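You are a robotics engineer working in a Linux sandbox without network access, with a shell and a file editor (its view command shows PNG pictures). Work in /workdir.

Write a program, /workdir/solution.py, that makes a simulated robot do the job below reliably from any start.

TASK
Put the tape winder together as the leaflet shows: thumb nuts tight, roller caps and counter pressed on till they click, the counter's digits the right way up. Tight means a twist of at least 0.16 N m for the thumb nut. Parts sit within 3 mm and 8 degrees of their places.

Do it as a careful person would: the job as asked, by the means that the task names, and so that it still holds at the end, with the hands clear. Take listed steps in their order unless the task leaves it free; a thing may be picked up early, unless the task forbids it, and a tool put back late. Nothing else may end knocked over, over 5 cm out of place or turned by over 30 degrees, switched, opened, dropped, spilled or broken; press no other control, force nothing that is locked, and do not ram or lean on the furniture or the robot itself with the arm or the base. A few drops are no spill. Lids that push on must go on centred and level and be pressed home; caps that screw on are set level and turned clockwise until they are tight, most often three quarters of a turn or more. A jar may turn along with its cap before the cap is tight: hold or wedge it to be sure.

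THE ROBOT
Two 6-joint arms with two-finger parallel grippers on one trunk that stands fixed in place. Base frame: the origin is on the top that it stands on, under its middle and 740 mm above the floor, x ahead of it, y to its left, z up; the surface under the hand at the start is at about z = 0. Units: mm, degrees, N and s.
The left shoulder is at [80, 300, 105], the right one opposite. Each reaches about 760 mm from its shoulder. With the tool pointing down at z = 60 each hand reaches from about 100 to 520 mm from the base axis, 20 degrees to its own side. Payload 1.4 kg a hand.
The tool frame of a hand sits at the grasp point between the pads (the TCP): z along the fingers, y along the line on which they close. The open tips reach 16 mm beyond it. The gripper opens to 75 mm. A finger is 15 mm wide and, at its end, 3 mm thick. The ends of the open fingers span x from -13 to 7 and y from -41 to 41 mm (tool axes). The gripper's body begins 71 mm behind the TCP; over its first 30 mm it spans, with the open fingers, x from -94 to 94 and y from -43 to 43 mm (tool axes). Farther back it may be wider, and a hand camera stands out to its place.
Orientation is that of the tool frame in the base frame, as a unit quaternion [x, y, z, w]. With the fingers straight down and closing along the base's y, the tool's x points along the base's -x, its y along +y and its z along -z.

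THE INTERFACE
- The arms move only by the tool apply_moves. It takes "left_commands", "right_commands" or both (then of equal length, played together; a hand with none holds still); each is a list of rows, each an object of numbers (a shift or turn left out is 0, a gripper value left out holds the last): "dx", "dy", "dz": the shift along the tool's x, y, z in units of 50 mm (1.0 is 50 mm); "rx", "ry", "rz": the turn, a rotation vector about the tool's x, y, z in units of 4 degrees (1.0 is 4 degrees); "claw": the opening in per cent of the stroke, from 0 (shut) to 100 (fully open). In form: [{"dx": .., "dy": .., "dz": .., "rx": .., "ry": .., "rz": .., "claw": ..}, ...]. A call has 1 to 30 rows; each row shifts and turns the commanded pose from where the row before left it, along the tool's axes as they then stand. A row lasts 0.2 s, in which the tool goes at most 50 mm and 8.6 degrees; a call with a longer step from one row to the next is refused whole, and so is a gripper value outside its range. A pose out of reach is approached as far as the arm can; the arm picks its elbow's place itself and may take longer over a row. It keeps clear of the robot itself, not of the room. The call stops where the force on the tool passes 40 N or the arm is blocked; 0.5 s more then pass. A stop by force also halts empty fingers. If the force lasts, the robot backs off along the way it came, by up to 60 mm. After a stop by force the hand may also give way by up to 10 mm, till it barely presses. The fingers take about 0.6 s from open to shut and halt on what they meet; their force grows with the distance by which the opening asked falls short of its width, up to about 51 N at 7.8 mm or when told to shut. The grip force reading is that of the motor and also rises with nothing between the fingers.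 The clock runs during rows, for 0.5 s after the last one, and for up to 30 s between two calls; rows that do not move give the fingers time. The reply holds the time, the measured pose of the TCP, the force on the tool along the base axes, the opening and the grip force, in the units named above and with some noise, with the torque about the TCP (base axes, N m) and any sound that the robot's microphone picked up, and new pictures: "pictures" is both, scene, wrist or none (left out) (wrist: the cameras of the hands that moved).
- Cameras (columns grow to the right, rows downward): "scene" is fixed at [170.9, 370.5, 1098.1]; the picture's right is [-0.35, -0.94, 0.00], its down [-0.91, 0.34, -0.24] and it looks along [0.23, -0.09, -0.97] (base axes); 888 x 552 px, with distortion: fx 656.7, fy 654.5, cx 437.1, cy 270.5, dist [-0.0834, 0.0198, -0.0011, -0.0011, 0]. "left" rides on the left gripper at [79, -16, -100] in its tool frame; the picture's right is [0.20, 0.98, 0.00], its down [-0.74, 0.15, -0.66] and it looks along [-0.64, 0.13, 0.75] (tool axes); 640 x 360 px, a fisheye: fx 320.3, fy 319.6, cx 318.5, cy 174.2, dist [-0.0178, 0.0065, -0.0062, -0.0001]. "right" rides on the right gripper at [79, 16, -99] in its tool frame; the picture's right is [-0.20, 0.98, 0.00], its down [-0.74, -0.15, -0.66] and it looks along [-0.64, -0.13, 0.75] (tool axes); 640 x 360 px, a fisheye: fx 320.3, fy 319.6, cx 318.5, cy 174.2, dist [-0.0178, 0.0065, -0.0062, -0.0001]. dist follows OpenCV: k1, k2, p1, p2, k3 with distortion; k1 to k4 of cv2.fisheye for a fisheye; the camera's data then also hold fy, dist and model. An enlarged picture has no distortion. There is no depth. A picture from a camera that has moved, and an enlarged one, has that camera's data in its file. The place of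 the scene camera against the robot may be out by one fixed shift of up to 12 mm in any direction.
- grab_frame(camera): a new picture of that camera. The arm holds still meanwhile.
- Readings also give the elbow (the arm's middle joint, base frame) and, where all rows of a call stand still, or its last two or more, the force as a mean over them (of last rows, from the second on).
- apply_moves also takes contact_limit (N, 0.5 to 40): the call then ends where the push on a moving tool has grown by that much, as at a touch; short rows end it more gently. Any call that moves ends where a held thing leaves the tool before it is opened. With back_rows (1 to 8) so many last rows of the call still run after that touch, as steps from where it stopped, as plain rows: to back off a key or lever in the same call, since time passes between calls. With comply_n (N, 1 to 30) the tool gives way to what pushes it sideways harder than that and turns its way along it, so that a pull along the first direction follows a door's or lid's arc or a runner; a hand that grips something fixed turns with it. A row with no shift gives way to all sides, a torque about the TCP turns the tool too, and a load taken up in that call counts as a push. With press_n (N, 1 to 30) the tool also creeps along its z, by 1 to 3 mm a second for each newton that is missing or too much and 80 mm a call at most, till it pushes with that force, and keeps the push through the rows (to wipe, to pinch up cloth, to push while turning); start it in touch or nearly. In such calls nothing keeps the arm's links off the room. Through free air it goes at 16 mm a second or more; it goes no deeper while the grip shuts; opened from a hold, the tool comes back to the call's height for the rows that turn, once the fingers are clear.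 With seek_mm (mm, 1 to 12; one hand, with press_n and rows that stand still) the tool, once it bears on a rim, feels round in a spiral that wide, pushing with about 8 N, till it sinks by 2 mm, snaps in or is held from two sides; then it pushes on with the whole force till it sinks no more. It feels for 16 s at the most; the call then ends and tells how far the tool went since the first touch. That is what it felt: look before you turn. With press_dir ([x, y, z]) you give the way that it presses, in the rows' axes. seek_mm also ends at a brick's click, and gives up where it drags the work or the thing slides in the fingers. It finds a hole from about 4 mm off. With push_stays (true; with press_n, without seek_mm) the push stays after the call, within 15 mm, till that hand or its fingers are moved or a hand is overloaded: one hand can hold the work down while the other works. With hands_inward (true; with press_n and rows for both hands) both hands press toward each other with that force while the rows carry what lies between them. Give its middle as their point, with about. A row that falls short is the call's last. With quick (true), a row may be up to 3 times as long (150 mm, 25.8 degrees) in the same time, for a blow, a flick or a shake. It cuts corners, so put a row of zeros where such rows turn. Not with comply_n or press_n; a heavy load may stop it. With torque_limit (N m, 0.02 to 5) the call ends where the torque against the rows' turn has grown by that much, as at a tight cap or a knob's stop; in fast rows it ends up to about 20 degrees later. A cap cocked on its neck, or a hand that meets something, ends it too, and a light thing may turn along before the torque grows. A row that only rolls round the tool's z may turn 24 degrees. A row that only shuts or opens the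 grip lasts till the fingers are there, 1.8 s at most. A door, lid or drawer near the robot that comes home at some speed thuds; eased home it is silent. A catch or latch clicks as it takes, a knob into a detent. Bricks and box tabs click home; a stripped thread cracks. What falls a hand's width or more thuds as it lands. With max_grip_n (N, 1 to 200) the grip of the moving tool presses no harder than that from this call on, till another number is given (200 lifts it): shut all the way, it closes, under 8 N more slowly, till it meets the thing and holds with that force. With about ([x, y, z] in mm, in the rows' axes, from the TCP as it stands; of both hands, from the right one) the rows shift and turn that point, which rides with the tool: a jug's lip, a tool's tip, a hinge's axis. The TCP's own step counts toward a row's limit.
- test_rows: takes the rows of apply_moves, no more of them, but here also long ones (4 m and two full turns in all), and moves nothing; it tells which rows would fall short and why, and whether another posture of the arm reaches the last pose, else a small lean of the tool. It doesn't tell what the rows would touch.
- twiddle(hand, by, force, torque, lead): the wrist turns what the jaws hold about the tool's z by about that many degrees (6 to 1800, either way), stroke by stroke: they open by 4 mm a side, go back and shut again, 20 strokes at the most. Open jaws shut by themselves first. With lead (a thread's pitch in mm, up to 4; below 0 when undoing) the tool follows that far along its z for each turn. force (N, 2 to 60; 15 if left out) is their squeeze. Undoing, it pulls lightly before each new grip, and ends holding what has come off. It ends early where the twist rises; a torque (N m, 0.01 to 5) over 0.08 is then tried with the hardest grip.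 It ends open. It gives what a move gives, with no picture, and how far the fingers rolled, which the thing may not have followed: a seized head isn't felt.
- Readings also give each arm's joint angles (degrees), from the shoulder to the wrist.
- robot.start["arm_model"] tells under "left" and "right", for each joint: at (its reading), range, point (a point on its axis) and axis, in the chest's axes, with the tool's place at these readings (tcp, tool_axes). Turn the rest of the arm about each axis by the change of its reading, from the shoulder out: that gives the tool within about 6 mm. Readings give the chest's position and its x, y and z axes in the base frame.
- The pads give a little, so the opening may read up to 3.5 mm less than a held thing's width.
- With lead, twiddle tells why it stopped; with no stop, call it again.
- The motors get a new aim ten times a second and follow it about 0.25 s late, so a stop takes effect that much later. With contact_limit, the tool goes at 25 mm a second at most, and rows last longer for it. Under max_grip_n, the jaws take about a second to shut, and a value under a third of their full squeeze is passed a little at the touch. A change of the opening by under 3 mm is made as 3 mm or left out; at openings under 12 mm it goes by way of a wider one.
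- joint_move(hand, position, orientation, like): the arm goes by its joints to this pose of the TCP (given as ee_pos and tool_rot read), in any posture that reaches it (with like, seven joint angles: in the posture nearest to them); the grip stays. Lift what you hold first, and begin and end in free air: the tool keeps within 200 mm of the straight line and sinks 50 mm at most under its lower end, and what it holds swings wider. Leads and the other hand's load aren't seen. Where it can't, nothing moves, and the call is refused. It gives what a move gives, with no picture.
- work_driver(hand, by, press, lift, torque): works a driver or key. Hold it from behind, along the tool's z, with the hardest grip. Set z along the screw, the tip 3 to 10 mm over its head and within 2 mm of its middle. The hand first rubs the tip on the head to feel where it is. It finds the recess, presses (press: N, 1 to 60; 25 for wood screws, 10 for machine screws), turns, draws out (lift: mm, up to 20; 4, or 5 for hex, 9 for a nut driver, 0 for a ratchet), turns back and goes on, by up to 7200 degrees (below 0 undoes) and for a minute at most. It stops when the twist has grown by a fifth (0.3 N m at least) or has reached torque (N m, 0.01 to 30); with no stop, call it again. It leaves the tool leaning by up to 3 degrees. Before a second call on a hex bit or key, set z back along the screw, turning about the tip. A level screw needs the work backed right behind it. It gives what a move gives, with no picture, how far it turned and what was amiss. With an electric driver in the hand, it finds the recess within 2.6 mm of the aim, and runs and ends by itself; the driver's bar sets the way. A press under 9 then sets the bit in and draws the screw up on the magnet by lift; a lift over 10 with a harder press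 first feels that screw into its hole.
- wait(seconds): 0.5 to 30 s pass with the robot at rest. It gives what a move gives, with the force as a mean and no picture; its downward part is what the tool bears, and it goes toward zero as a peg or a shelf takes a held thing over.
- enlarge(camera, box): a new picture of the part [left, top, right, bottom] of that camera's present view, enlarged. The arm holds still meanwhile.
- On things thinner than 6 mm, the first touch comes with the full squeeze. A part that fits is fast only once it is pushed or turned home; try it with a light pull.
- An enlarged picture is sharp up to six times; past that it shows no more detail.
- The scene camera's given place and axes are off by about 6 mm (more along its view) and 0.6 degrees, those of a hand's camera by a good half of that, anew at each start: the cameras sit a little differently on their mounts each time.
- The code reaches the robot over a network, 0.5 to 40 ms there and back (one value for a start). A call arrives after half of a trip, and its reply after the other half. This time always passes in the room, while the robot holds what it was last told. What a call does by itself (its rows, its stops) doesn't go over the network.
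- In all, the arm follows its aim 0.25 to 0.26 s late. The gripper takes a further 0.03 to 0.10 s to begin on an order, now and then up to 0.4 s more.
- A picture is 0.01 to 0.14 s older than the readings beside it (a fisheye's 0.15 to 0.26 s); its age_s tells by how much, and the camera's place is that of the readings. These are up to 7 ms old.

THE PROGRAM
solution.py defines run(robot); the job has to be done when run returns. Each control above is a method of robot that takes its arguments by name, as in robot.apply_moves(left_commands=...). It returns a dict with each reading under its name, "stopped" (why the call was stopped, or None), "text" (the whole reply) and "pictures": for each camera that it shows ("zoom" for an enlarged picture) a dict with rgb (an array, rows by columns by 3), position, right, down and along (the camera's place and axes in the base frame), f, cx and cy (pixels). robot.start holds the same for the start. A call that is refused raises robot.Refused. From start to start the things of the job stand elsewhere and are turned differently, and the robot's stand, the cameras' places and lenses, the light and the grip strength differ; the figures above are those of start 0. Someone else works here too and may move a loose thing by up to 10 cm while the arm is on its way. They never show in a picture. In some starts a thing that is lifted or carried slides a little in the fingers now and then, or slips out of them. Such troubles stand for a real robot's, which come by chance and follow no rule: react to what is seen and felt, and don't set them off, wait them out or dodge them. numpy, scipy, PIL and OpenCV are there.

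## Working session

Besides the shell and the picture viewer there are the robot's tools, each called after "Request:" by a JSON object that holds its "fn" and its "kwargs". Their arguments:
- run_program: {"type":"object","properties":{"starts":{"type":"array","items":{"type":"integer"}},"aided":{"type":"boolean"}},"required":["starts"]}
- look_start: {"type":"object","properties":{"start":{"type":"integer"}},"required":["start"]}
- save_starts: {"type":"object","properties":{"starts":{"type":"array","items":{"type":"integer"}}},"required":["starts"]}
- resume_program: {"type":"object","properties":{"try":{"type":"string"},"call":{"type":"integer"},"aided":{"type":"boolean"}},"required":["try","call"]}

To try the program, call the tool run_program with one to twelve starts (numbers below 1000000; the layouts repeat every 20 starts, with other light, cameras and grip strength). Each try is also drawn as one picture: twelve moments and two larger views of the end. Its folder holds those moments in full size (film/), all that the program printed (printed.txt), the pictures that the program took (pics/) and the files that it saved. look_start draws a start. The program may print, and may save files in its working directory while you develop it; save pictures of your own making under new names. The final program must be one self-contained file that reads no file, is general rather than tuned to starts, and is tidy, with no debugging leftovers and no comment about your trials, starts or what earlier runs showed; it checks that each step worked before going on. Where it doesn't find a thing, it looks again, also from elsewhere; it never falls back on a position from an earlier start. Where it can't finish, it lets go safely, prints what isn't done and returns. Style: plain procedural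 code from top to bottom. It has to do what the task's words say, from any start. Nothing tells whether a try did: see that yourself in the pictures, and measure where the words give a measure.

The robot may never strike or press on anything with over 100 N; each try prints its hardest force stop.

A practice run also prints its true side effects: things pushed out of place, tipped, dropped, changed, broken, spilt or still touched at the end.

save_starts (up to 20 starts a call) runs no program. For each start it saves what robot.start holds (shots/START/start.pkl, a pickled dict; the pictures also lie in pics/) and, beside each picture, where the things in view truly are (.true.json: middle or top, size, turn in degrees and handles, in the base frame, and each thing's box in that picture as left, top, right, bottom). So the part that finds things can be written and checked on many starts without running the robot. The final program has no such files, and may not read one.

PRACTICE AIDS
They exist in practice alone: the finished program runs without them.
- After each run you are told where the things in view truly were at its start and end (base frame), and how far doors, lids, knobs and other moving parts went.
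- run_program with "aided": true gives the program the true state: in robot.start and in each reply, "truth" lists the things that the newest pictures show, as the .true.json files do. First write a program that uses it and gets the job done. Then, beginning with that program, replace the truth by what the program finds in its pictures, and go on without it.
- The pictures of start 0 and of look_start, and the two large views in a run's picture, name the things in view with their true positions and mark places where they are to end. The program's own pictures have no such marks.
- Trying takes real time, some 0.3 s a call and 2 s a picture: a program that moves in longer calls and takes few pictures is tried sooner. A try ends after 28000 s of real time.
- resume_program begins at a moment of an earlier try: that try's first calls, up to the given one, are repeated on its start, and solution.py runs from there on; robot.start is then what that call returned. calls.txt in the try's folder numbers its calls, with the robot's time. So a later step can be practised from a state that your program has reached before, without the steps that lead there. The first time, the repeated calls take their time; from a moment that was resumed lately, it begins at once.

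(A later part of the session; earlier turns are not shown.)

```bash
cd /workdir; cat src/p2.py
```

```text
# ---------------------------------------------------------------- moving

FRICTION = np.array([0.3, 0.6, 0.45, 0.55, 0.45, 0.4])
SAG = np.array([0, 0, 0.27, 0, 0, 0])
BACKLASH = np.array([0.17, 0.09, 0.02, 0.02, 0.07, 0.05])
STIFFNESS = np.array([1.4, 1.4, 1.4, 0.175, 0.175, 0.175])
RUN_UP = np.array([0.6, 0.6, 0, 1.1, 0, 0])
ROW_UNITS = np.repeat([50, 4], 3)
ROW_GRAIN = np.repeat([0.1, 0.02], 3)
DETOURS = sorted(((inward, tilt) for inward in range(-150, 300, 10) for tilt in range(0, 57, 4)),
                 key=lambda detour: abs(detour[0]) + 6 * detour[1])
HAND_SOLIDS = [solid(CAMERA_CORNERS), solid(BODY_CORNERS), box(40, -16, 40, 12, -130, -105)]


def take_in(reply):
    """Keeps a reply's readings, less the backlash that the motors have taken up."""
    q = np.delete(reply['left_joint angles'], 2)
    finer = forward(q)
    finer[:3, 3] = reply['left_ee_pos']
    if q[2] > 35:
        q = inverse(finer)
    S.q = q if S.aim is None else q - BACKLASH * np.clip((S.aim - q) / FRICTION, -1, 1)
    S.tool = true_pose(S.q)
    S.gap = reply['left_finger_gap']
    S.clicked |= 'snap' in reply['text']
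    S.reply = reply


def row_towards(T):
    """The row that takes the commanded pose to T, in the finest steps that the robot takes."""
    x = np.round(untwist(inv(S.command) @ T) / ROW_GRAIN) * ROW_GRAIN
    S.command = S.command @ twist(x)
    return dict(zip(('dx', 'dy', 'dz', 'rx', 'ry', 'rz'), (x / ROW_UNITS).tolist()))


def command(aims, step=25, **options):
    """Leads the commanded joint angles through the aims, in rows of at most step mm."""
    rows = []
    for aim in aims:
        length = max(np.linalg.norm((forward(aim) - forward(S.aim))[:3, 3]), 3 * np.abs(aim - S.aim).sum())
        rows += [row_towards(forward(q)) for q in np.linspace(S.aim, aim, int(length / step) + 2)[1:]]
        S.aim = aim
    for first in range(0, len(rows), 30):
        take_in(S.robot.apply_moves(left_commands=rows[first:first + 30], **options))
        if S.reply['stopped']:
            S.aim, S.command = S.q, forward(S.q)
            raise Stop(S.reply['stopped'])
        if 'out of reach' in S.reply['text']:
            S.aim = S.q
            anchor()
            raise Trouble('the arm fell short')


def steer(goals, step=25, pause=True, push=None, **options):
    """Takes the joints through the goals, leading each by its sag and friction, and by what it needs for the
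    fingertips to push with a force."""
    aims, last = [], S.q
    for goal in goals:
        ways, last = goal - last, goal
        aim = goal - SAG + (FRICTION + BACKLASH) * np.clip(ways / 0.25, -1, 1)
        aims += [aim if push is None else aim + lead_for(goal, push, (0, 0, 16))] * (1 + pause)
    command(aims + aims[-1:] * (not pause), step, **options)


def anchor():
    """Gives the commanded pose anew, since rows are relative and stops shift it."""
    T = forward(S.aim)
    try:
        take_in(S.robot.joint_move(hand='left', position=T[:3, 3].tolist(), like=np.insert(S.aim, 2, 0).tolist(),
                                   orientation=Rotation.from_matrix(T[:3, :3]).as_quat().tolist()))
        S.command = T
    except S.robot.Refused:
        note('REFUSED')
        pass


def lead_for(q, force, point):
    """How far the soft joints must be led for a point of the tool to push with a force."""
    return joint_torques(q, [(5, force, apply(FLANGE_TO_TOOL, point))]) / STIFFNESS


def set_claw(gap, force=200):
    """Opens or shuts the fingers to a gap."""
    row = {'claw': float(np.clip(gap / 75 * 100, 0, 100))}
    take_in(S.robot.apply_moves(left_commands=[row, {'dx': 0}], max_grip_n=force))


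def need(T):
    q = readings_for(T)
    if q is None:
        raise Trouble('a place is out of reach')
    return q


def room_between(T, points, solids, thing):
    """How far a body at T, given by its outer points and its solids, stays from a thing."""
    to_thing = inv(thing.pose) @ T
    return min(distance_to(apply(to_thing, points), thing.form.solids).min(),
               distance_to(apply(inv(to_thing), outer_points(thing.form)[::2]), solids).min())


def headroom(points):
    """How far points stay above the trays' rims or, well away from the trays, above the table."""
    bare = len(S.trays) == 2 and all(np.abs(apply(inv(T), points)[:, :2]).max(1).min() > 145 for T in S.trays.values())
    return points[:, 2].min() - (4 if bare else RIM_HEIGHT)


def clearance(T, gap, but=None):
    """How far the hand at T stays from the table and from the known things. The fingers, whose place is known
    better, may come closer."""
    corners, fingers = np.array(CAMERA_CORNERS + BODY_CORNERS), finger_shape(round(gap))
    room = headroom(apply(T, corners))
    for thing in S.things:
        if thing is not S.held and thing is not but:
            if apart(thing.pose, T) < thing.reach + 190:
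                room = min(room, room_between(T, corners, HAND_SOLIDS, thing))
            if apart(thing.pose, T) < thing.reach + 100:
                room = min(room, 3 * room_between(T, outer_points(fingers), fingers.solids, thing))
    return room


def way_clearance(T):
    """How far the hand at T and what it holds stay from everything."""
    room = clearance(T, S.gap)
    if S.held:
        pose, points = T @ S.grip, outer_points(S.held.form)[::2]
        room = min([room, headroom(apply(pose, points))] +
                   [room_between(pose, points, S.held.form.solids, thing) for thing in S.things
                    if thing is not S.held and apart(thing.pose, pose) < thing.reach + 90])
    return room


def raised(T, z):
    """The readings for T lifted to a height, and drawn in or tilted as far as that needs."""
    angle, distance = bearing(T[:3, 3]), radius(T[:3, 3])
    attitude = turn(2, -angle) @ shift(*-T[:3, 3]) @ T
    for inward, tilt in DETOURS:
        place = shift(*polar(angle, distance - inward, max(z, T[2, 3])))
        q = readings_for(place @ turn(2, angle) @ turn(1, -tilt) @ attitude)
        if q is not None:
            return q
    raise Trouble('the hand cannot rise there')


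def rise(height):
    steer([raised(S.tool, S.tool[2, 3] + z) for z in np.linspace(0, height, int(height / 15) + 2)[1:]], pause=False)


def travel(T, height=0):
    """Moves the tool through free air, over whatever is in the way, to about T lifted to a height."""
    goal = raised(T, height)
    T = true_pose(goal)
    margin = min(22, way_clearance(S.tool) - 1, way_clearance(T) - 1)
    for z in (None, 70, 90, 110, 130, 160, 200):
        stops = [S.q] + [raised(P, z) for P in (S.tool, T) if z and P[2, 3] < z] + [goal]
        way = [q for a, b in zip(stops, stops[1:]) for q in np.linspace(a, b, int(np.abs(b - a).max() / 2.5) + 2)[1:]]
        if all(way_clearance(true_pose(q)) > margin for q in way):
            break
    steer(stops[1:])
    anchor()


# ---------------------------------------------------------------- seeing

def project(picture, points):
    """The pixels of points that are given in the base frame."""
    x, y, z = np.moveaxis(apply(picture.view, points), -1, 0)
    if picture.dist is None:
        scale = 1 / np.maximum(z, 1e-3)
    else:
        r = np.hypot(x, y) + 1e-9
        angle = np.arctan2(r, z)
        scale = angle * np.polyval(np.r_[picture.dist[::-1], 1], np.minimum(angle**2, 1.7)) / r
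    return np.stack([picture.fx * x * scale + picture.cx, picture.fy * y * scale + picture.cy], -1)


def sample(image, pixels):
    flat = pixels.reshape(-1, 2).astype(np.float32)
    grid = np.resize(flat, (len(flat) // 1000 + 1, 1000, 2))
    values = cv2.remap(image, grid, None, cv2.INTER_LINEAR, borderMode=cv2.BORDER_REPLICATE)
    return values.reshape(-1, image.shape[2])[:len(flat)].reshape(pixels.shape[:-1] + (-1,))


def in_frame(picture, pixels, margin=4):
    return ((pixels > margin) & (pixels < np.array(picture.image.shape[1::-1]) - 1 - margin)).all(-1)


def place_camera(picture, tool):
    picture.tool = tool
    picture.view = inv(tool @ S.mount)
    picture.eye = (tool @ S.mount)[:3, 3]
    return picture


def as_picture(data):
    picture = SimpleNamespace(image=cv2.GaussianBlur(data['rgb'].astype(np.float32), (0, 0), 0.7),
                              fx=data['f'], fy=data.get('fy', data['f']), cx=data['cx'], cy=data['cy'],
                              dist=data.get('dist'), q=S.q, fingers=finger_shape(round(S.gap, 1)))
    return place_camera(picture, S.tool)


def box_picture(left, top, right, bottom):
    return as_picture(S.robot.enlarge(camera='left', box=[float(left), float(top), float(right), float(bottom)])
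                      ['pictures']['zoom'])


def wide_picture():
    return box_picture(110, 0, 530, 150)


def close_picture(points, margin=12):
    """An enlarged picture that shows these points."""
    pixels = project(place_camera(S.lens, S.tool), points)
    centre = np.clip((pixels.min(0) + pixels.max(0)) / 2, (60, 30), (580, 330))
    half = np.clip(np.abs(pixels - centre).max(0) + margin, 45, 190)
    return box_picture(*np.maximum(centre - half, 0), *np.minimum(centre + half, (640, 360)))


def past_fingers(picture, points, margin):
    to_tool = inv(picture.tool)
    return ~hidden(apply(to_tool, points), apply(to_tool, picture.eye), picture.fingers.solids, margin)


def unhidden(picture, points, but=None):
    """Which points are hidden neither by the fingers nor by a known thing."""
    free = past_fingers(picture, points, 0.3 if but is S.held else 1.5)
    for thing in S.things:
        pose = picture.tool @ S.grip if thing is S.held else thing.pose
        if thing is not but and np.linalg.norm(pose[:3, 3] - points.mean(0)) < 300:
            free &= ~hidden(apply(inv(pose), points), apply(inv(pose), picture.eye), thing.form.solids, 1.0)
    return free


def visible_edges(picture, thing, T):
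    """A thing's edges that can be seen when it is at T. The base's include some of the parts that sit on it."""
    eye = apply(inv(T), picture.eye)
    edges = outline(thing.form, eye)
    edges = edges[in_frame(picture, project(picture, apply(T, edges[:, :3])))]
    edges = edges[~hidden(edges[:, :3], eye, thing.form.solids, -0.3)]
    edges = edges[unhidden(picture, apply(T, edges[:, :3]), thing)] if len(edges) else edges
    for part in S.things if thing is S.base else []:
        if part.seat is not None:
            more = visible_edges(picture, part, part.pose)[::2]
            edges = np.vstack([edges, np.c_[apply(part.seat, more[:, :3]), more[:, 3:] @ part.seat[:3, :3].T]])
    return edges


def edge_pixels(picture, T, edges):
    """The pixels of edge points, and the unit normals of the edges there."""
    pixels = project(picture, apply(T, edges[..., :3]))
    along = project(picture, apply(T, edges[..., :3] + 0.05 * edges[..., 3:])) - pixels
    along /= np.linalg.norm(along, axis=-1, keepdims=True) + 1e-12
    return pixels, along[..., ::-1] * (1, -1)


def steps_across(picture, pixels, normals, reach):
    """Where the picture has steps along each normal, and how clear they are."""
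    offsets = np.arange(-reach - 1, reach + 1.01, 0.5)
    grid = pixels[:, None] + offsets[:, None] * normals[:, None]
    sideways = (normals[:, ::-1] * (-1, 1))[:, None]
    colours = sum(sample(picture.image, grid + k * sideways) for k in (-1.2, 0, 1.2)) / 3
    change = colours[:, 2:] - colours[:, :-2]
    size = np.sqrt(change.mean(2)**2 + 3 * change.var(2))
    before, here, after = size[:, :-2], size[:, 1:-1], size[:, 2:]
    where = offsets[2:-2] + 0.25 * (before - after) / np.minimum(before - 2 * here + after, -1e-6)
    contrast = here / (0.03 * colours.mean(2)[:, 2:-2] + 1.2)
    peak = (here > before) & (here >= after)
    return peak * where, peak * contrast**2 / (contrast**2 + 2) * np.sqrt(np.minimum(contrast, 9))


def fit_edges(pictures, edges_of, expected, spread, reaches, T):
    """The pose near the expected one at which a shape's edges lie on the pictures' edges, and the share that do."""
    share = 0
    for reach in reaches:
        views = []
        for picture in pictures:
            edges = edges_of(picture, T)
            if len(edges):
                pixels, normals = edge_pixels(picture, T, edges)
                steps = steps_across(picture, pixels, normals, int(np.ceil(1.5 * reach)))
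                views.append((picture, edges[:, :3], pixels, normals, *steps))
        if sum(len(view[1]) for view in views) < 12:
            return T, 0
        for turn_number in range(4):
            sigma = max(0.6 * reach * 0.8**turn_number, 0.6)
            H = np.diag(1 / np.square(spread))
            b = -H @ untwist(inv(expected) @ T)
            nudged = [T] + [T @ twist(0.01 * unit) for unit in np.eye(6)]
            hits = []
            for picture, points, pixels, normals, where, clear in views:
                across = np.array([((project(picture, apply(P, points)) - pixels) * normals).sum(1) for P in nudged])
                J = (across[1:] - across[0]).T / 0.01
                misses = where - across[0][:, None]
                merit = clear * np.exp(-0.5 * (misses / sigma)**2)
                best = np.arange(len(points)), merit.argmax(1)
                weight = np.minimum(merit[best], 1) / (1 + (misses[best] / (0.6 * sigma))**2) / (2 * sigma**2)
                H += J.T @ (J * weight[:, None])
                b += J.T @ (weight * misses[best])
                hits.append((np.abs(misses[best]) < max(1.2, 0.6 * reach)) & (clear[best] > 0.4))
            T = T @ twist(np.linalg.solve(H, b))
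            share = np.concatenate(hits).mean()
    return T, share


def swing_onto_edges(picture, thing, T, span):
    """Moves a pose across the view, by up to span degrees, to where its edges agree best with the picture."""
    edges = visible_edges(picture, thing, T)
    if not len(edges):
        return T
    normals = edge_pixels(picture, T, edges)[1]
    ticks = np.linspace(-span, span, 25)
    swings = [inv(picture.view) @ turn(0, a) @ turn(1, b) @ picture.view @ T for a in ticks for b in ticks]
    pixels = np.array([project(picture, apply(P, edges[:, :3])) for P in swings])
    blur = np.clip(0.55 * picture.fx * np.radians(span / 12), 1.2, 4)
    agreement = sample(edge_directions(picture.image, blur), pixels) * -doubled(*normals.T)
    return swings[(agreement.sum(-1) * in_frame(picture, pixels)).sum(-1).argmax()]


def fit_thing(picture, thing, expected, spread, slack):
    """Fits a thing whose edges may lie up to slack mm from where they are expected. A doubtful fit is tried again
    from the best place within that slack."""
    distance = np.linalg.norm(picture.eye - expected[:3, 3])
    scale = picture.fx / distance

    def edges_of(picture, T):
        return visible_edges(picture, thing, T)

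    def fit(start, slack):
        first, last = np.clip(slack * scale, 3, 45), max(2, 0.45 * scale)
        reaches = np.geomspace(first, last, 3 + int(first > 4 * last) + int(first > 8 * last))
        return fit_edges([picture], edges_of, expected, spread, reaches, start)

    best = fit(expected, slack)
    if best[1] < 0.85:
        other = fit(swing_onto_edges(picture, thing, expected, np.degrees(1.5 * slack / distance)), 0.5 * slack)
        best = other if other[1] > best[1] + 0.03 else best
    return best[0], best[1] / thing.plain


def edge_directions(image, blur):
    """The direction of the edge at each pixel, as the cosine and sine of twice its angle; zero where there is none."""
    image = cv2.GaussianBlur(image, (0, 0), blur)
    gx, gy = cv2.Sobel(image, -1, 1, 0) / 8, cv2.Sobel(image, -1, 0, 1) / 8
    floor = 3 * ((0.02 * image.mean(2) + 1) / blur)**2
    return doubled(gy, -gx).sum(2) / ((gx * gx + gy * gy).sum(2) + floor)[..., None]


def doubled(x, y):
    return np.stack([x * x - y * y, 2 * x * y], -1)


def colour_gap(colours, wanted):
    """How unlike the wanted colour these are, with little weight on brightness; under 1 is alike."""
    ratio = np.log((colours * S.balance + 12) / (wanted + 12))
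    return np.hypot(ratio.std(-1) / (0.15 + 0.15 * np.log(wanted + 12).std()), ratio.mean(-1) / 0.6)


def view_from_above(picture, centre, half, z, step):
    """The picture laid out on a level plane round a centre: the plane's points, their colours, and which are seen."""
    ticks = np.arange(-half, half, step)
    points = np.stack(np.broadcast_arrays(centre[0] + ticks[None], centre[1] + ticks[:, None], z), -1)
    pixels = project(picture, points)
    return points, sample(picture.image, pixels), in_frame(picture, pixels)


def middle_of_view(picture):
    ray = inv(picture.view)[:3, :3] @ (0, -0.4, 1)
    return picture.eye - ray * picture.eye[2] / ray[2]


def correlate(image, points, values, step):
    """For each cell, the mean of the image at the points round it, times their values."""
    cells = np.round(points[:, :2] / step).astype(int)
    half = np.abs(cells).max()
    kernel = np.zeros((2 * half + 1, 2 * half + 1), np.float32)
    np.add.at(kernel, (cells[:, 1] + half, cells[:, 0] + half), values / len(cells))
    return cv2.filter2D(image.astype(np.float32), -1, kernel, borderType=cv2.BORDER_CONSTANT)
```

```bash
cd /workdir; cat src/p3.py src/p4.py
```

```text
# ---------------------------------------------------------------- finding the camera, the base and the arm's errors

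def park_right_arm():
    """Draws the idle right hand back from the work."""
    position = np.array(S.reply['right_ee_pos'])
    axes = Rotation.from_quat(S.reply['right_tool_rot']).as_matrix()
    way = np.array([210, -330, max(position[2], 150)]) - position
    count = int(np.linalg.norm(way) / 25) + 1
    row = dict(zip(('dx', 'dy', 'dz'), (axes.T @ way / count / 50).tolist()))
    take_in(S.robot.apply_moves(right_commands=[row] * count))


def calibrate_camera():
    """Finds how the camera sits on the hand from pictures of the fingers."""
    pictures = []
    for gap in (9, 41, 75):
        set_claw(gap)
        pictures.append(place_camera(box_picture(190, 80, 450, 280), np.eye(4)))

    def edges_of(picture, T):
        edges = np.vstack(picture.fingers.edges)
        return edges[in_frame(picture, project(picture, apply(T, edges[:, :3])))]

    T, share = fit_edges(pictures, edges_of, np.eye(4), (3, 3, 3, 0.35, 0.35, 0.35),
                         (45, 35, 25, 16, 10, 6, 4, 3, 2), np.eye(4))
    note('fingers', untwist(T), share)
    if share > 0.6:
        S.mount = inv(T) @ S.mount
    return share > 0.6


def best_rectangle(points, votes, half_x, half_y):
    """The pose at which a rectangle covers the most votes in a view from above, and their mean there."""
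    cells = np.array([(x, y, 0) for x in range(2 - half_x, half_x, 4) for y in range(2 - half_y, half_y, 4)])
    scores = np.array([correlate(votes, apply(turn(2, yaw), cells), 1, 4) for yaw in range(0, 180, 3)])
    yaw, row, column = np.unravel_index(scores.argmax(), scores.shape)
    return shift(*points[row, column, :2], 0) @ turn(2, 3 * yaw), scores.max()


def guess_base(picture):
    """Rough poses of the base from the green of its plate, both ways round."""
    points, colours, seen = view_from_above(picture, middle_of_view(picture), 380, 13, 4)
    logs = np.log((colours + 8) / (np.percentile(colours[seen], 70, axis=0) + 8))
    green = seen & (logs[..., 1] - logs[..., 0] > 0.17) & (logs[..., 1] - logs[..., 2] > 0.02)
    T, score = best_rectangle(points, green - 0.4 * (seen & ~green & (logs.mean(-1) > -0.8)), 135, 80)
    return [T, T @ turn(2, 180)] if score > 0.15 else []


def place_base(T):
    S.base.pose = T
    for thing in S.things:
        if thing.seat is not None:
            thing.pose = T @ thing.seat


def find_base(picture):
    """The base's pose in a picture, wherever it has got to, or None."""
    before, fits = S.base.pose, []
    for guess in guess_base(picture) + [before] * bool(S.things):
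        place_base(guess)
        T, _ = fit_thing(picture, S.base, guess, (30, 30, 30, 6, 6, 6), 20)
        place_base(T)
        fits.append(fit_thing(picture, S.base, T, (30, 30, 30, 6, 6, 6), 8))
    note('base guesses', [share for _, share in fits])
    place_base(before)
    T, share = max(fits, key=lambda fit: fit[1], default=(None, 0))
    return T if share > 0.55 else None


def search_base():
    """Looks round for the base and returns the picture that shows it."""
    for angle, distance, z, tilt in ((0, 250, 200, 20), (-15, 210, 190, 16), (15, 320, 220, 25), (-40, 250, 200, 20),
                                     (40, 250, 200, 20), (0, 370, 220, 28)):
        travel(hand_pose(polar(angle, distance, z), angle, tilt))
        picture = wide_picture()
        T = find_base(picture)
        if T is not None:
            place_base(T)
            return picture
    raise Trouble('the winder base was not found')


def fit_arm(sightings):
    """Fits the joints' offsets and flex, and the base's pose, to sightings of the base from several postures. The
    readings' origin follows from the tool's place having been read rightly at the start."""
    first = true_pose(sightings[0].q) @ sightings[0].seen
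    level = shift(*first[:2, 3], 0) @ turn(2, heading(first[:3, 0]))
    postures = np.array([S.first_q] + [sighting.q for sighting in sightings])
    loads = np.array([weights(q) for q in postures])
    usual_flex = np.array([0, 0.09, 0.08, 0.6, 0.5, 0])
    spread = np.r_[1e-3, [4] * 5, 1e-3, 0.05, 0.1, 0.5, 0.7, 1e-3, 40, 40, 3, 0.02, 0.02, 10, [0.15] * 3, [0.3] * 3]

    def origin_and_tools(x):
        tools = [forward(q) for q in postures + x[:6] + (usual_flex + x[6:12]) * loads]
        return shift(*(forward(S.first_q) - tools[0])[:3, 3]), tools[1:]

    def misfit(x):
        origin, tools = origin_and_tools(x)
        to_base, mount = inv(level @ twist(x[12:18])) @ origin, twist(x[18:])
        return np.concatenate([untwist(to_base @ tool @ mount @ sighting.seen) / (0.5, 0.5, 0.4, 0.1, 0.1, 0.15)
                               for tool, sighting in zip(tools, sightings)])

    fit = least_squares(lambda x: np.r_[misfit(x * spread), x], np.zeros(24), loss='soft_l1', f_scale=2, max_nfev=25)
    x = spread * fit.x
    S.offset, S.flex, S.origin = x[:6], usual_flex + x[6:12], origin_and_tools(x)[0]
    S.base.pose, S.tool = level @ twist(x[12:18]), true_pose(S.q)
    note('arm', len(sightings), x[:12], S.origin[:3, 3], 'rms', misfit(x).reshape(-1, 6).std(0)) if len(sightings) > 9 else 0
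    return twist(x[18:])


def pose_looking_at(point, yaw, tilt, distance):
    """The tool's pose from which the camera sees the point at a distance, well clear of the fingers."""
    T = hand_pose((0, 0, 0), yaw, tilt)
    return shift(*(point - apply(T @ S.mount, distance * np.array([0, -0.42, 0.91])))) @ T


def sight_base(picture, span):
    """The joint readings of a picture, the base's pose in it as seen from the tool, and how well that fits."""
    T = swing_onto_edges(picture, S.base, S.base.pose, span)
    T, share = fit_thing(picture, S.base, T, (10, 10, 10, 3, 3, 3), 7)
    return SimpleNamespace(q=picture.q, seen=inv(picture.tool) @ T, share=share)


def calibrate_arm():
    """Looks at the base from many postures to learn how far the joint readings are from the truth."""
    sightings = [sight_base(search_base(), 2)]
    fit_arm(sightings)
    for x, yaw, tilt, distance in ((0, 0, 20, 260), (40, -35, 15, 240), (-40, -45, 32, 250), (-50, 0, 40, 230),
                                   (-40, 40, 30, 230), (30, 45, 18, 230), (70, 10, 5, 200), (60, -60, 20, 210),
                                   (-60, -15, 20, 200), (0, 15, 35, 280)):
        point = apply(S.base.pose, (x, 0, 20))
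        travel(pose_looking_at(point, bearing(point) + yaw, tilt, distance), 125)
        picture = wide_picture()
        sightings.append(sight_base(picture, 6 if len(sightings) < 5 else 2))
        note('sighting', sightings[-1].share)
        best = max(sighting.share for sighting in sightings)
        sightings = [sighting for sighting in sightings if sighting.share > best - 0.17]
        mount = fit_arm(sightings)
    if len(sightings) < 6 or best < 0.6:
        raise Trouble('the base was not seen well enough to guide the arm')
    S.mount = mount @ S.mount
    note(len(sightings), 'base', untwist(S.base.pose))
    S.things.append(S.base)
    plate = apply(S.base.pose, [(x, y, PLATE_HEIGHT) for x in range(-120, 121, 10) for y in range(-70, 71, 10)])
    pixels = project(picture, plate)
    S.balance = PLATE_COLOUR / np.median(sample(picture.image, pixels[in_frame(picture, pixels)]), axis=0)


def begin(robot):
    vars(S).clear()
    S.robot, S.held, S.started, S.things, S.trays, S.clicked = robot, None, None, [], {}, False
    S.origin, S.offset, S.flex = np.eye(4), np.zeros(6), np.zeros(6)
    S.aim, S.bias, S.balance = None, np.zeros(6), np.ones(3)
    S.base = SimpleNamespace(name='winder base', form=BASE, reach=157, plain=1, pose=np.eye(4), seat=None)
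    take_in(robot.start)
    S.first_q, S.aim, S.command = S.q, S.q, forward(S.q)
    camera = robot.start['pictures']['left']
    seat = shift(*camera['position'])
    seat[:3, :3] = Rotation.from_matrix(np.c_[camera['right'], camera['down'], camera['along']]).as_matrix()
    S.mount = inv(S.tool) @ seat
    S.lens = as_picture(camera)
    park_right_arm()
    travel(hand_pose(S.tool[:3, 3], bearing(S.tool[:3, 3]), 20), 200)
    for angle in (25, 50, -20, 0):
        travel(hand_pose(polar(angle, 250, 200), angle, 20))
        if calibrate_camera():
            return
    raise Trouble('the fingers were not seen clearly')


# ---------------------------------------------------------------- finding the parts

def new_part(name, pose, share):
    return SimpleNamespace(name=name, pose=pose, seat=None, share=share, **vars(KINDS[name]))


def colour_misfit(picture, part, T):
    """How unlike its kind a part at T is in colour."""
    points = apply(T, part.patch)
    pixels = project(picture, points)
    seen = in_frame(picture, pixels) & unhidden(picture, points, part)
    return np.median(colour_gap(sample(picture.image, pixels[seen]), part.colour)) if seen.mean() > 0.3 else 9


def middle(part):
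    return apply(part.pose, (0, 0, part.height / 2))


def lowest(form, T):
    return apply(T, outer_points(form))[:, 2].min()


def resting_poses(name, angle, floors):
    """The ways in which a kind of part can rest on floors, leaning by an angle."""
    sort, square = KINDS[name], name == 'counter'
    turns = [turn(2, way) @ turn(1, angle) @ turn(2, spin)
             for way in range(0, 360, 12 if square or 45 <= angle <= 90 else 40 if angle % 180 else 360)
             for spin in range(0, 360, 90 if square and angle % 180 else 360)]
    return [shift(0, 0, floor - lowest(sort.form, T)) @ T for T in turns for floor in floors]


def along_sight(picture, points, z):
    """Where the lines of sight through the points pass a height."""
    rays = points - picture.eye
    return picture.eye + rays * (z - picture.eye[2]) / rays[..., 2:]


def sighted_at(picture, point, sort, T):
    """A pose moved sideways till the middle of the part's upper side is in line with a point."""
    centre = apply(T, (0, 0, sort.patch[0, 2]))
    return shift(*along_sight(picture, point, centre[2]) - centre) @ T


def guess_parts(picture, name, poses):
    """Parts of a kind at rough poses, the likeliest first. Tile by tile of the view from above, the picture is
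    compared with the colour and the edges that each of the given poses would show there."""
    sort, guesses = KINDS[name], []
    level, step = TRAY_FLOOR + sort.patch[0, 2], 1.25 if sort.reach < 40 else 2
    for tile in middle_of_view(picture) + [(x, y, level) for x in range(-240, 241, 120) for y in range(-240, 241, 120)]:
        points, colours, seen = view_from_above(picture, tile, 70 + 1.5 * sort.reach, level, step)
        seen[seen] = past_fingers(picture, points[seen], 3)
        inner = seen & (np.abs(points - tile).max(-1) < 61)
        alike = seen & (colour_gap(colours, sort.colour) < 1.3)
        directions = edge_directions(colours, 0.9) * seen[..., None]
        for pose in poses if (inner & alike).sum() > 20 else []:
            T = sighted_at(picture, tile, sort, pose)
            eye = apply(inv(T), picture.eye)
            edges = outline(sort.form, eye)
            edges = edges[~hidden(edges[:, :3], eye, sort.form.solids, -0.3)]
            spots, ends, patch = (along_sight(picture, apply(T, p), level) - tile
                                  for p in (edges[:, :3], edges[:, :3] + 0.1 * edges[:, 3:], sort.patch))
            along = doubled(*((ends - spots) / np.linalg.norm(ends - spots + 1e-9, axis=1, keepdims=True)).T[:2])
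            score = sum(correlate(directions[..., k], spots, along[:, k], step) for k in (0, 1))
            score *= correlate(alike, patch, 1, step) > 0.55
            peaks = inner & (score > 0.2) & (score == cv2.dilate(score, np.ones((15, 15))))
            guesses += [(value, point, pose) for value, point in zip(score[peaks], points[peaks])]
    guesses.sort(key=lambda guess: -guess[0])
    parts = [new_part(name, sighted_at(picture, point, sort, pose), value) for value, point, pose in guesses[:200]]
    return [part for part in parts if is_new(picture, part)]


def fit_loose(picture, part, leeway, tipping, slack):
    """Fits a loose part whose height and lean are known so well. A crank is also tried with its knob turned to the
    darkest place."""
    spread = (max(leeway, 5), max(leeway, 5), leeway, tipping, tipping, 6 if part.keyed else 0.01)
    fits = [fit_thing(picture, part, part.pose if tipping > 1 else upright(part.pose), spread, slack)]
    if part.name == 'crank flange':
        knob = post(*KNOB, 0, 4, 16)[:, :3]
        T = min((fits[0][0] @ turn(2, yaw) for yaw in range(0, 360, 2)),
                key=lambda T: sample(picture.image, project(picture, apply(T, knob))).mean())
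        fits += [fit_thing(picture, part, T @ turn(2, yaw), spread, 2) for yaw in (0, -8, 8)]
    return max(fits, key=lambda fit: fit[1])


def over_plate(T):
    return (np.abs(apply(inv(S.base.pose), T[:3, 3])[:2]) < (135, 80)).all()


def on_leaflet(point):
    x, y, _ = apply(inv(S.base.pose), point)
    return abs(x) < 300 and y > (190 if abs(x) < 150 else 215)


def spot_parts(picture, name):
    """The upright parts of a kind that a picture shows on the trays, each with the share of its edges that are seen."""
    tried = []
    for part in guess_parts(picture, name, resting_poses(name, 0, [TRAY_FLOOR])):
        if len(tried) < 8 and all(apart(part.pose, other.pose) > part.reach for other in tried if other.share > 0.8):
            part.pose, part.share = fit_loose(picture, part, 2, 0.2, 2.5)
            tried.append(part)
    return [part for part in tried if part.share > 0.55 and colour_misfit(picture, part, part.pose) < 1.2]


def examine(guesses):
    """Takes a close picture of a place, fits the best guesses for each way of resting there, and returns the one
    that explains most of the picture's edges, or None. A place where a part was missed before counts for less."""
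    points = apply(guesses[0].pose, outer_points(guesses[0].form))
    if not in_frame(S.lens, project(place_camera(S.lens, S.tool), points)).all():
        look_towards(middle(guesses[0]))
    picture = close_picture(points, 25)
    tried, fits = [], []
    for part in guesses:
        alike = [T for T in tried if abs(lean(T) - lean(part.pose)) < 1]
        if len(alike) < (8 if part.keyed else 4) and all(angle_between(T, part.pose) > 20 or apart(T, part.pose) > 6
                                                        for T in alike):
            tried.append(part.pose)
            part.pose, part.share = fit_loose(picture, part, 15, 6, 3.5)
            note('   stray?', part.name, middle(part), 'lean', lean(tried[-1]), lean(part.pose), part.share, len(visible_edges(picture, part, part.pose)), colour_misfit(picture, part, part.pose))
            misfit = colour_misfit(picture, part, part.pose)
            if part.share > 0.55 and misfit < 1.5 and is_new(picture, part):
                misses = sum(np.linalg.norm(middle(part) - place) < 15 for place in S.misses)
                part.share -= 0.15 * misfit + 0.12 * misses
                fits.append(part)
    return max(fits, default=None, key=lambda part: (part.share - 0.38 + 0.05 * (lean(part.pose) < 4)) *
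               len(visible_edges(picture, part, part.pose))**0.5)


def spot_stray(picture, name):
    """A part of a kind that is not known yet, however it lies, or None."""
    sort, found = KINDS[name], []
    floors = (3, 22, 45) if sort.reach > 27 else (7,) if name == 'counter' else (7, 40)
    guesses = [part for angle in (0, *sort.leans)
               for part in guess_parts(picture, name, resting_poses(name, angle, floors))]
    guesses.sort(key=lambda part: -part.share)
    for _ in range(4):
        if guesses and not any(part and part.share > 0.65 for part in found):
            spots = along_sight(picture, np.array([middle(part) for part in guesses]), 10)
            here = np.linalg.norm(spots - spots[0], axis=1) < sort.reach
            found.append(examine([part for part, near in zip(guesses, here) if near]))
            guesses = [part for part, near in zip(guesses, here) if not near]
    return max(filter(None, found), default=None, key=lambda part: part.share)


def is_new(picture, part):
    """Whether a part is none of the known ones, nor a drawing on the leaflet, and has something to rest on."""
    others, below = S.things[1:], along_sight(picture, middle(part)[None], -5)
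    if any(hidden(apply(inv(twin.pose), below), apply(inv(twin.pose), picture.eye), twin.form.solids, 0)[0]
           for twin in known(part.name)):
        return False
    borne = (over_plate(part.pose) or lowest(part.form, part.pose) < 25 or
             any(apart(part.pose, other.pose) < part.reach + other.reach for other in others))
    return (borne and middle(part)[2] > -5 and not on_leaflet(below[0]) and
            all(np.linalg.norm(middle(part) - middle(other)) > 0.6 * min(part.reach, other.reach) for other in others))


def look_towards(point, distance=290):
    """Brings the camera over a point, or as near to that as the arm can, and takes a wide picture."""
    least = np.interp(radius(point), (300, 700), (14, 33))
    distance = min(distance, np.interp(radius(point), (150, 235), (200, 290)))
    poses = [pose_looking_at(point, bearing(point), tilt, distance) for tilt in np.arange(least, max(least, 26) + 1, 3)]
    travel(next((T for T in poses if readings_for(T) is not None), poses[0]), 130)
    return wide_picture()


def known(name):
    return [thing for thing in S.things if thing.name == name]


def forget(part):
    S.things = [thing for thing in S.things if thing is not part]


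def tray_views():
    return apply(S.base.pose, [(-285, 40, 0), (285, 20, 0), (-285, 120, 0), (285, 110, 0)])


def find_tray(picture, side):
    """Updates the pose of the left or right tray from its colour."""
    points, colours, seen = view_from_above(picture, middle_of_view(picture), 300, 8, 4)
    seen[seen] = unhidden(picture, points[seen])
    votes = seen * (1.5 * (colour_gap(colours, TRAY_COLOURS[side]) < (0.9, 0.6)[side]) - 0.5)
    T, score = best_rectangle(points, votes, 122, 122)
    note('tray', untwist(T), score)
    if score > 0.3 or side not in S.trays:
        S.trays[side] = T


def off_rims(points):
    """How far points lie beside the trays' rims."""
    return np.min([np.abs(np.abs(apply(inv(T), points)[..., :2]).max(-1) - 119) - 5 for T in S.trays.values()], axis=0)


def survey():
    """Looks for the parts on both sides of the base, and keeps the best seen where there seem to be too many."""
    for number, point in enumerate(tray_views()):
        picture = look_towards(point)
        found = [part for name in KINDS for part in spot_parts(picture, name)]
        for part in sorted(found, key=lambda part: -part.share - part.reach / 200):
            if all(apart(part.pose, other.pose) > 0.8 * (part.reach + other.reach) for other in S.things[1:]):
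                S.things.append(part)
                note('found', part.name, part.pose[:3, 3], heading(part.pose[:3, 0]), part.share)
                if len(known(part.name)) > sum(job.name == part.name for job in JOBS):
                    forget(min(known(part.name), key=lambda other: other.share))
        if number < 2:
            find_tray(picture, number)


def search(name, near):
    """Looks for one more part of a kind: near a point first, then on the trays and all round the base. One that is
    not seen clearly is taken only if there is no better."""
    around = apply(S.base.pose, [(x, y, 0) for x, y in ((0, 0), (-130, 130), (130, 130), (200, -120), (0, -150),
                                                        (-200, -150), (420, 60), (-380, -100))])
    found = []
    for point in [near] + sorted([*tray_views(), *around], key=lambda point: np.linalg.norm(point - near)):
        if not any(part.share > 0.6 for part in found):
            found += filter(None, [spot_stray(look_towards(np.r_[point[:2], 0]), name)])
            note('search', name, point, [(middle(part), part.share) for part in found])
    if not found:
        raise Trouble('no ' + name + ' was found')
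    S.things.append(max(found, key=lambda part: part.share))


def find_again(part):
    forget(part)
    search(part.name, part.pose[:3, 3])
```

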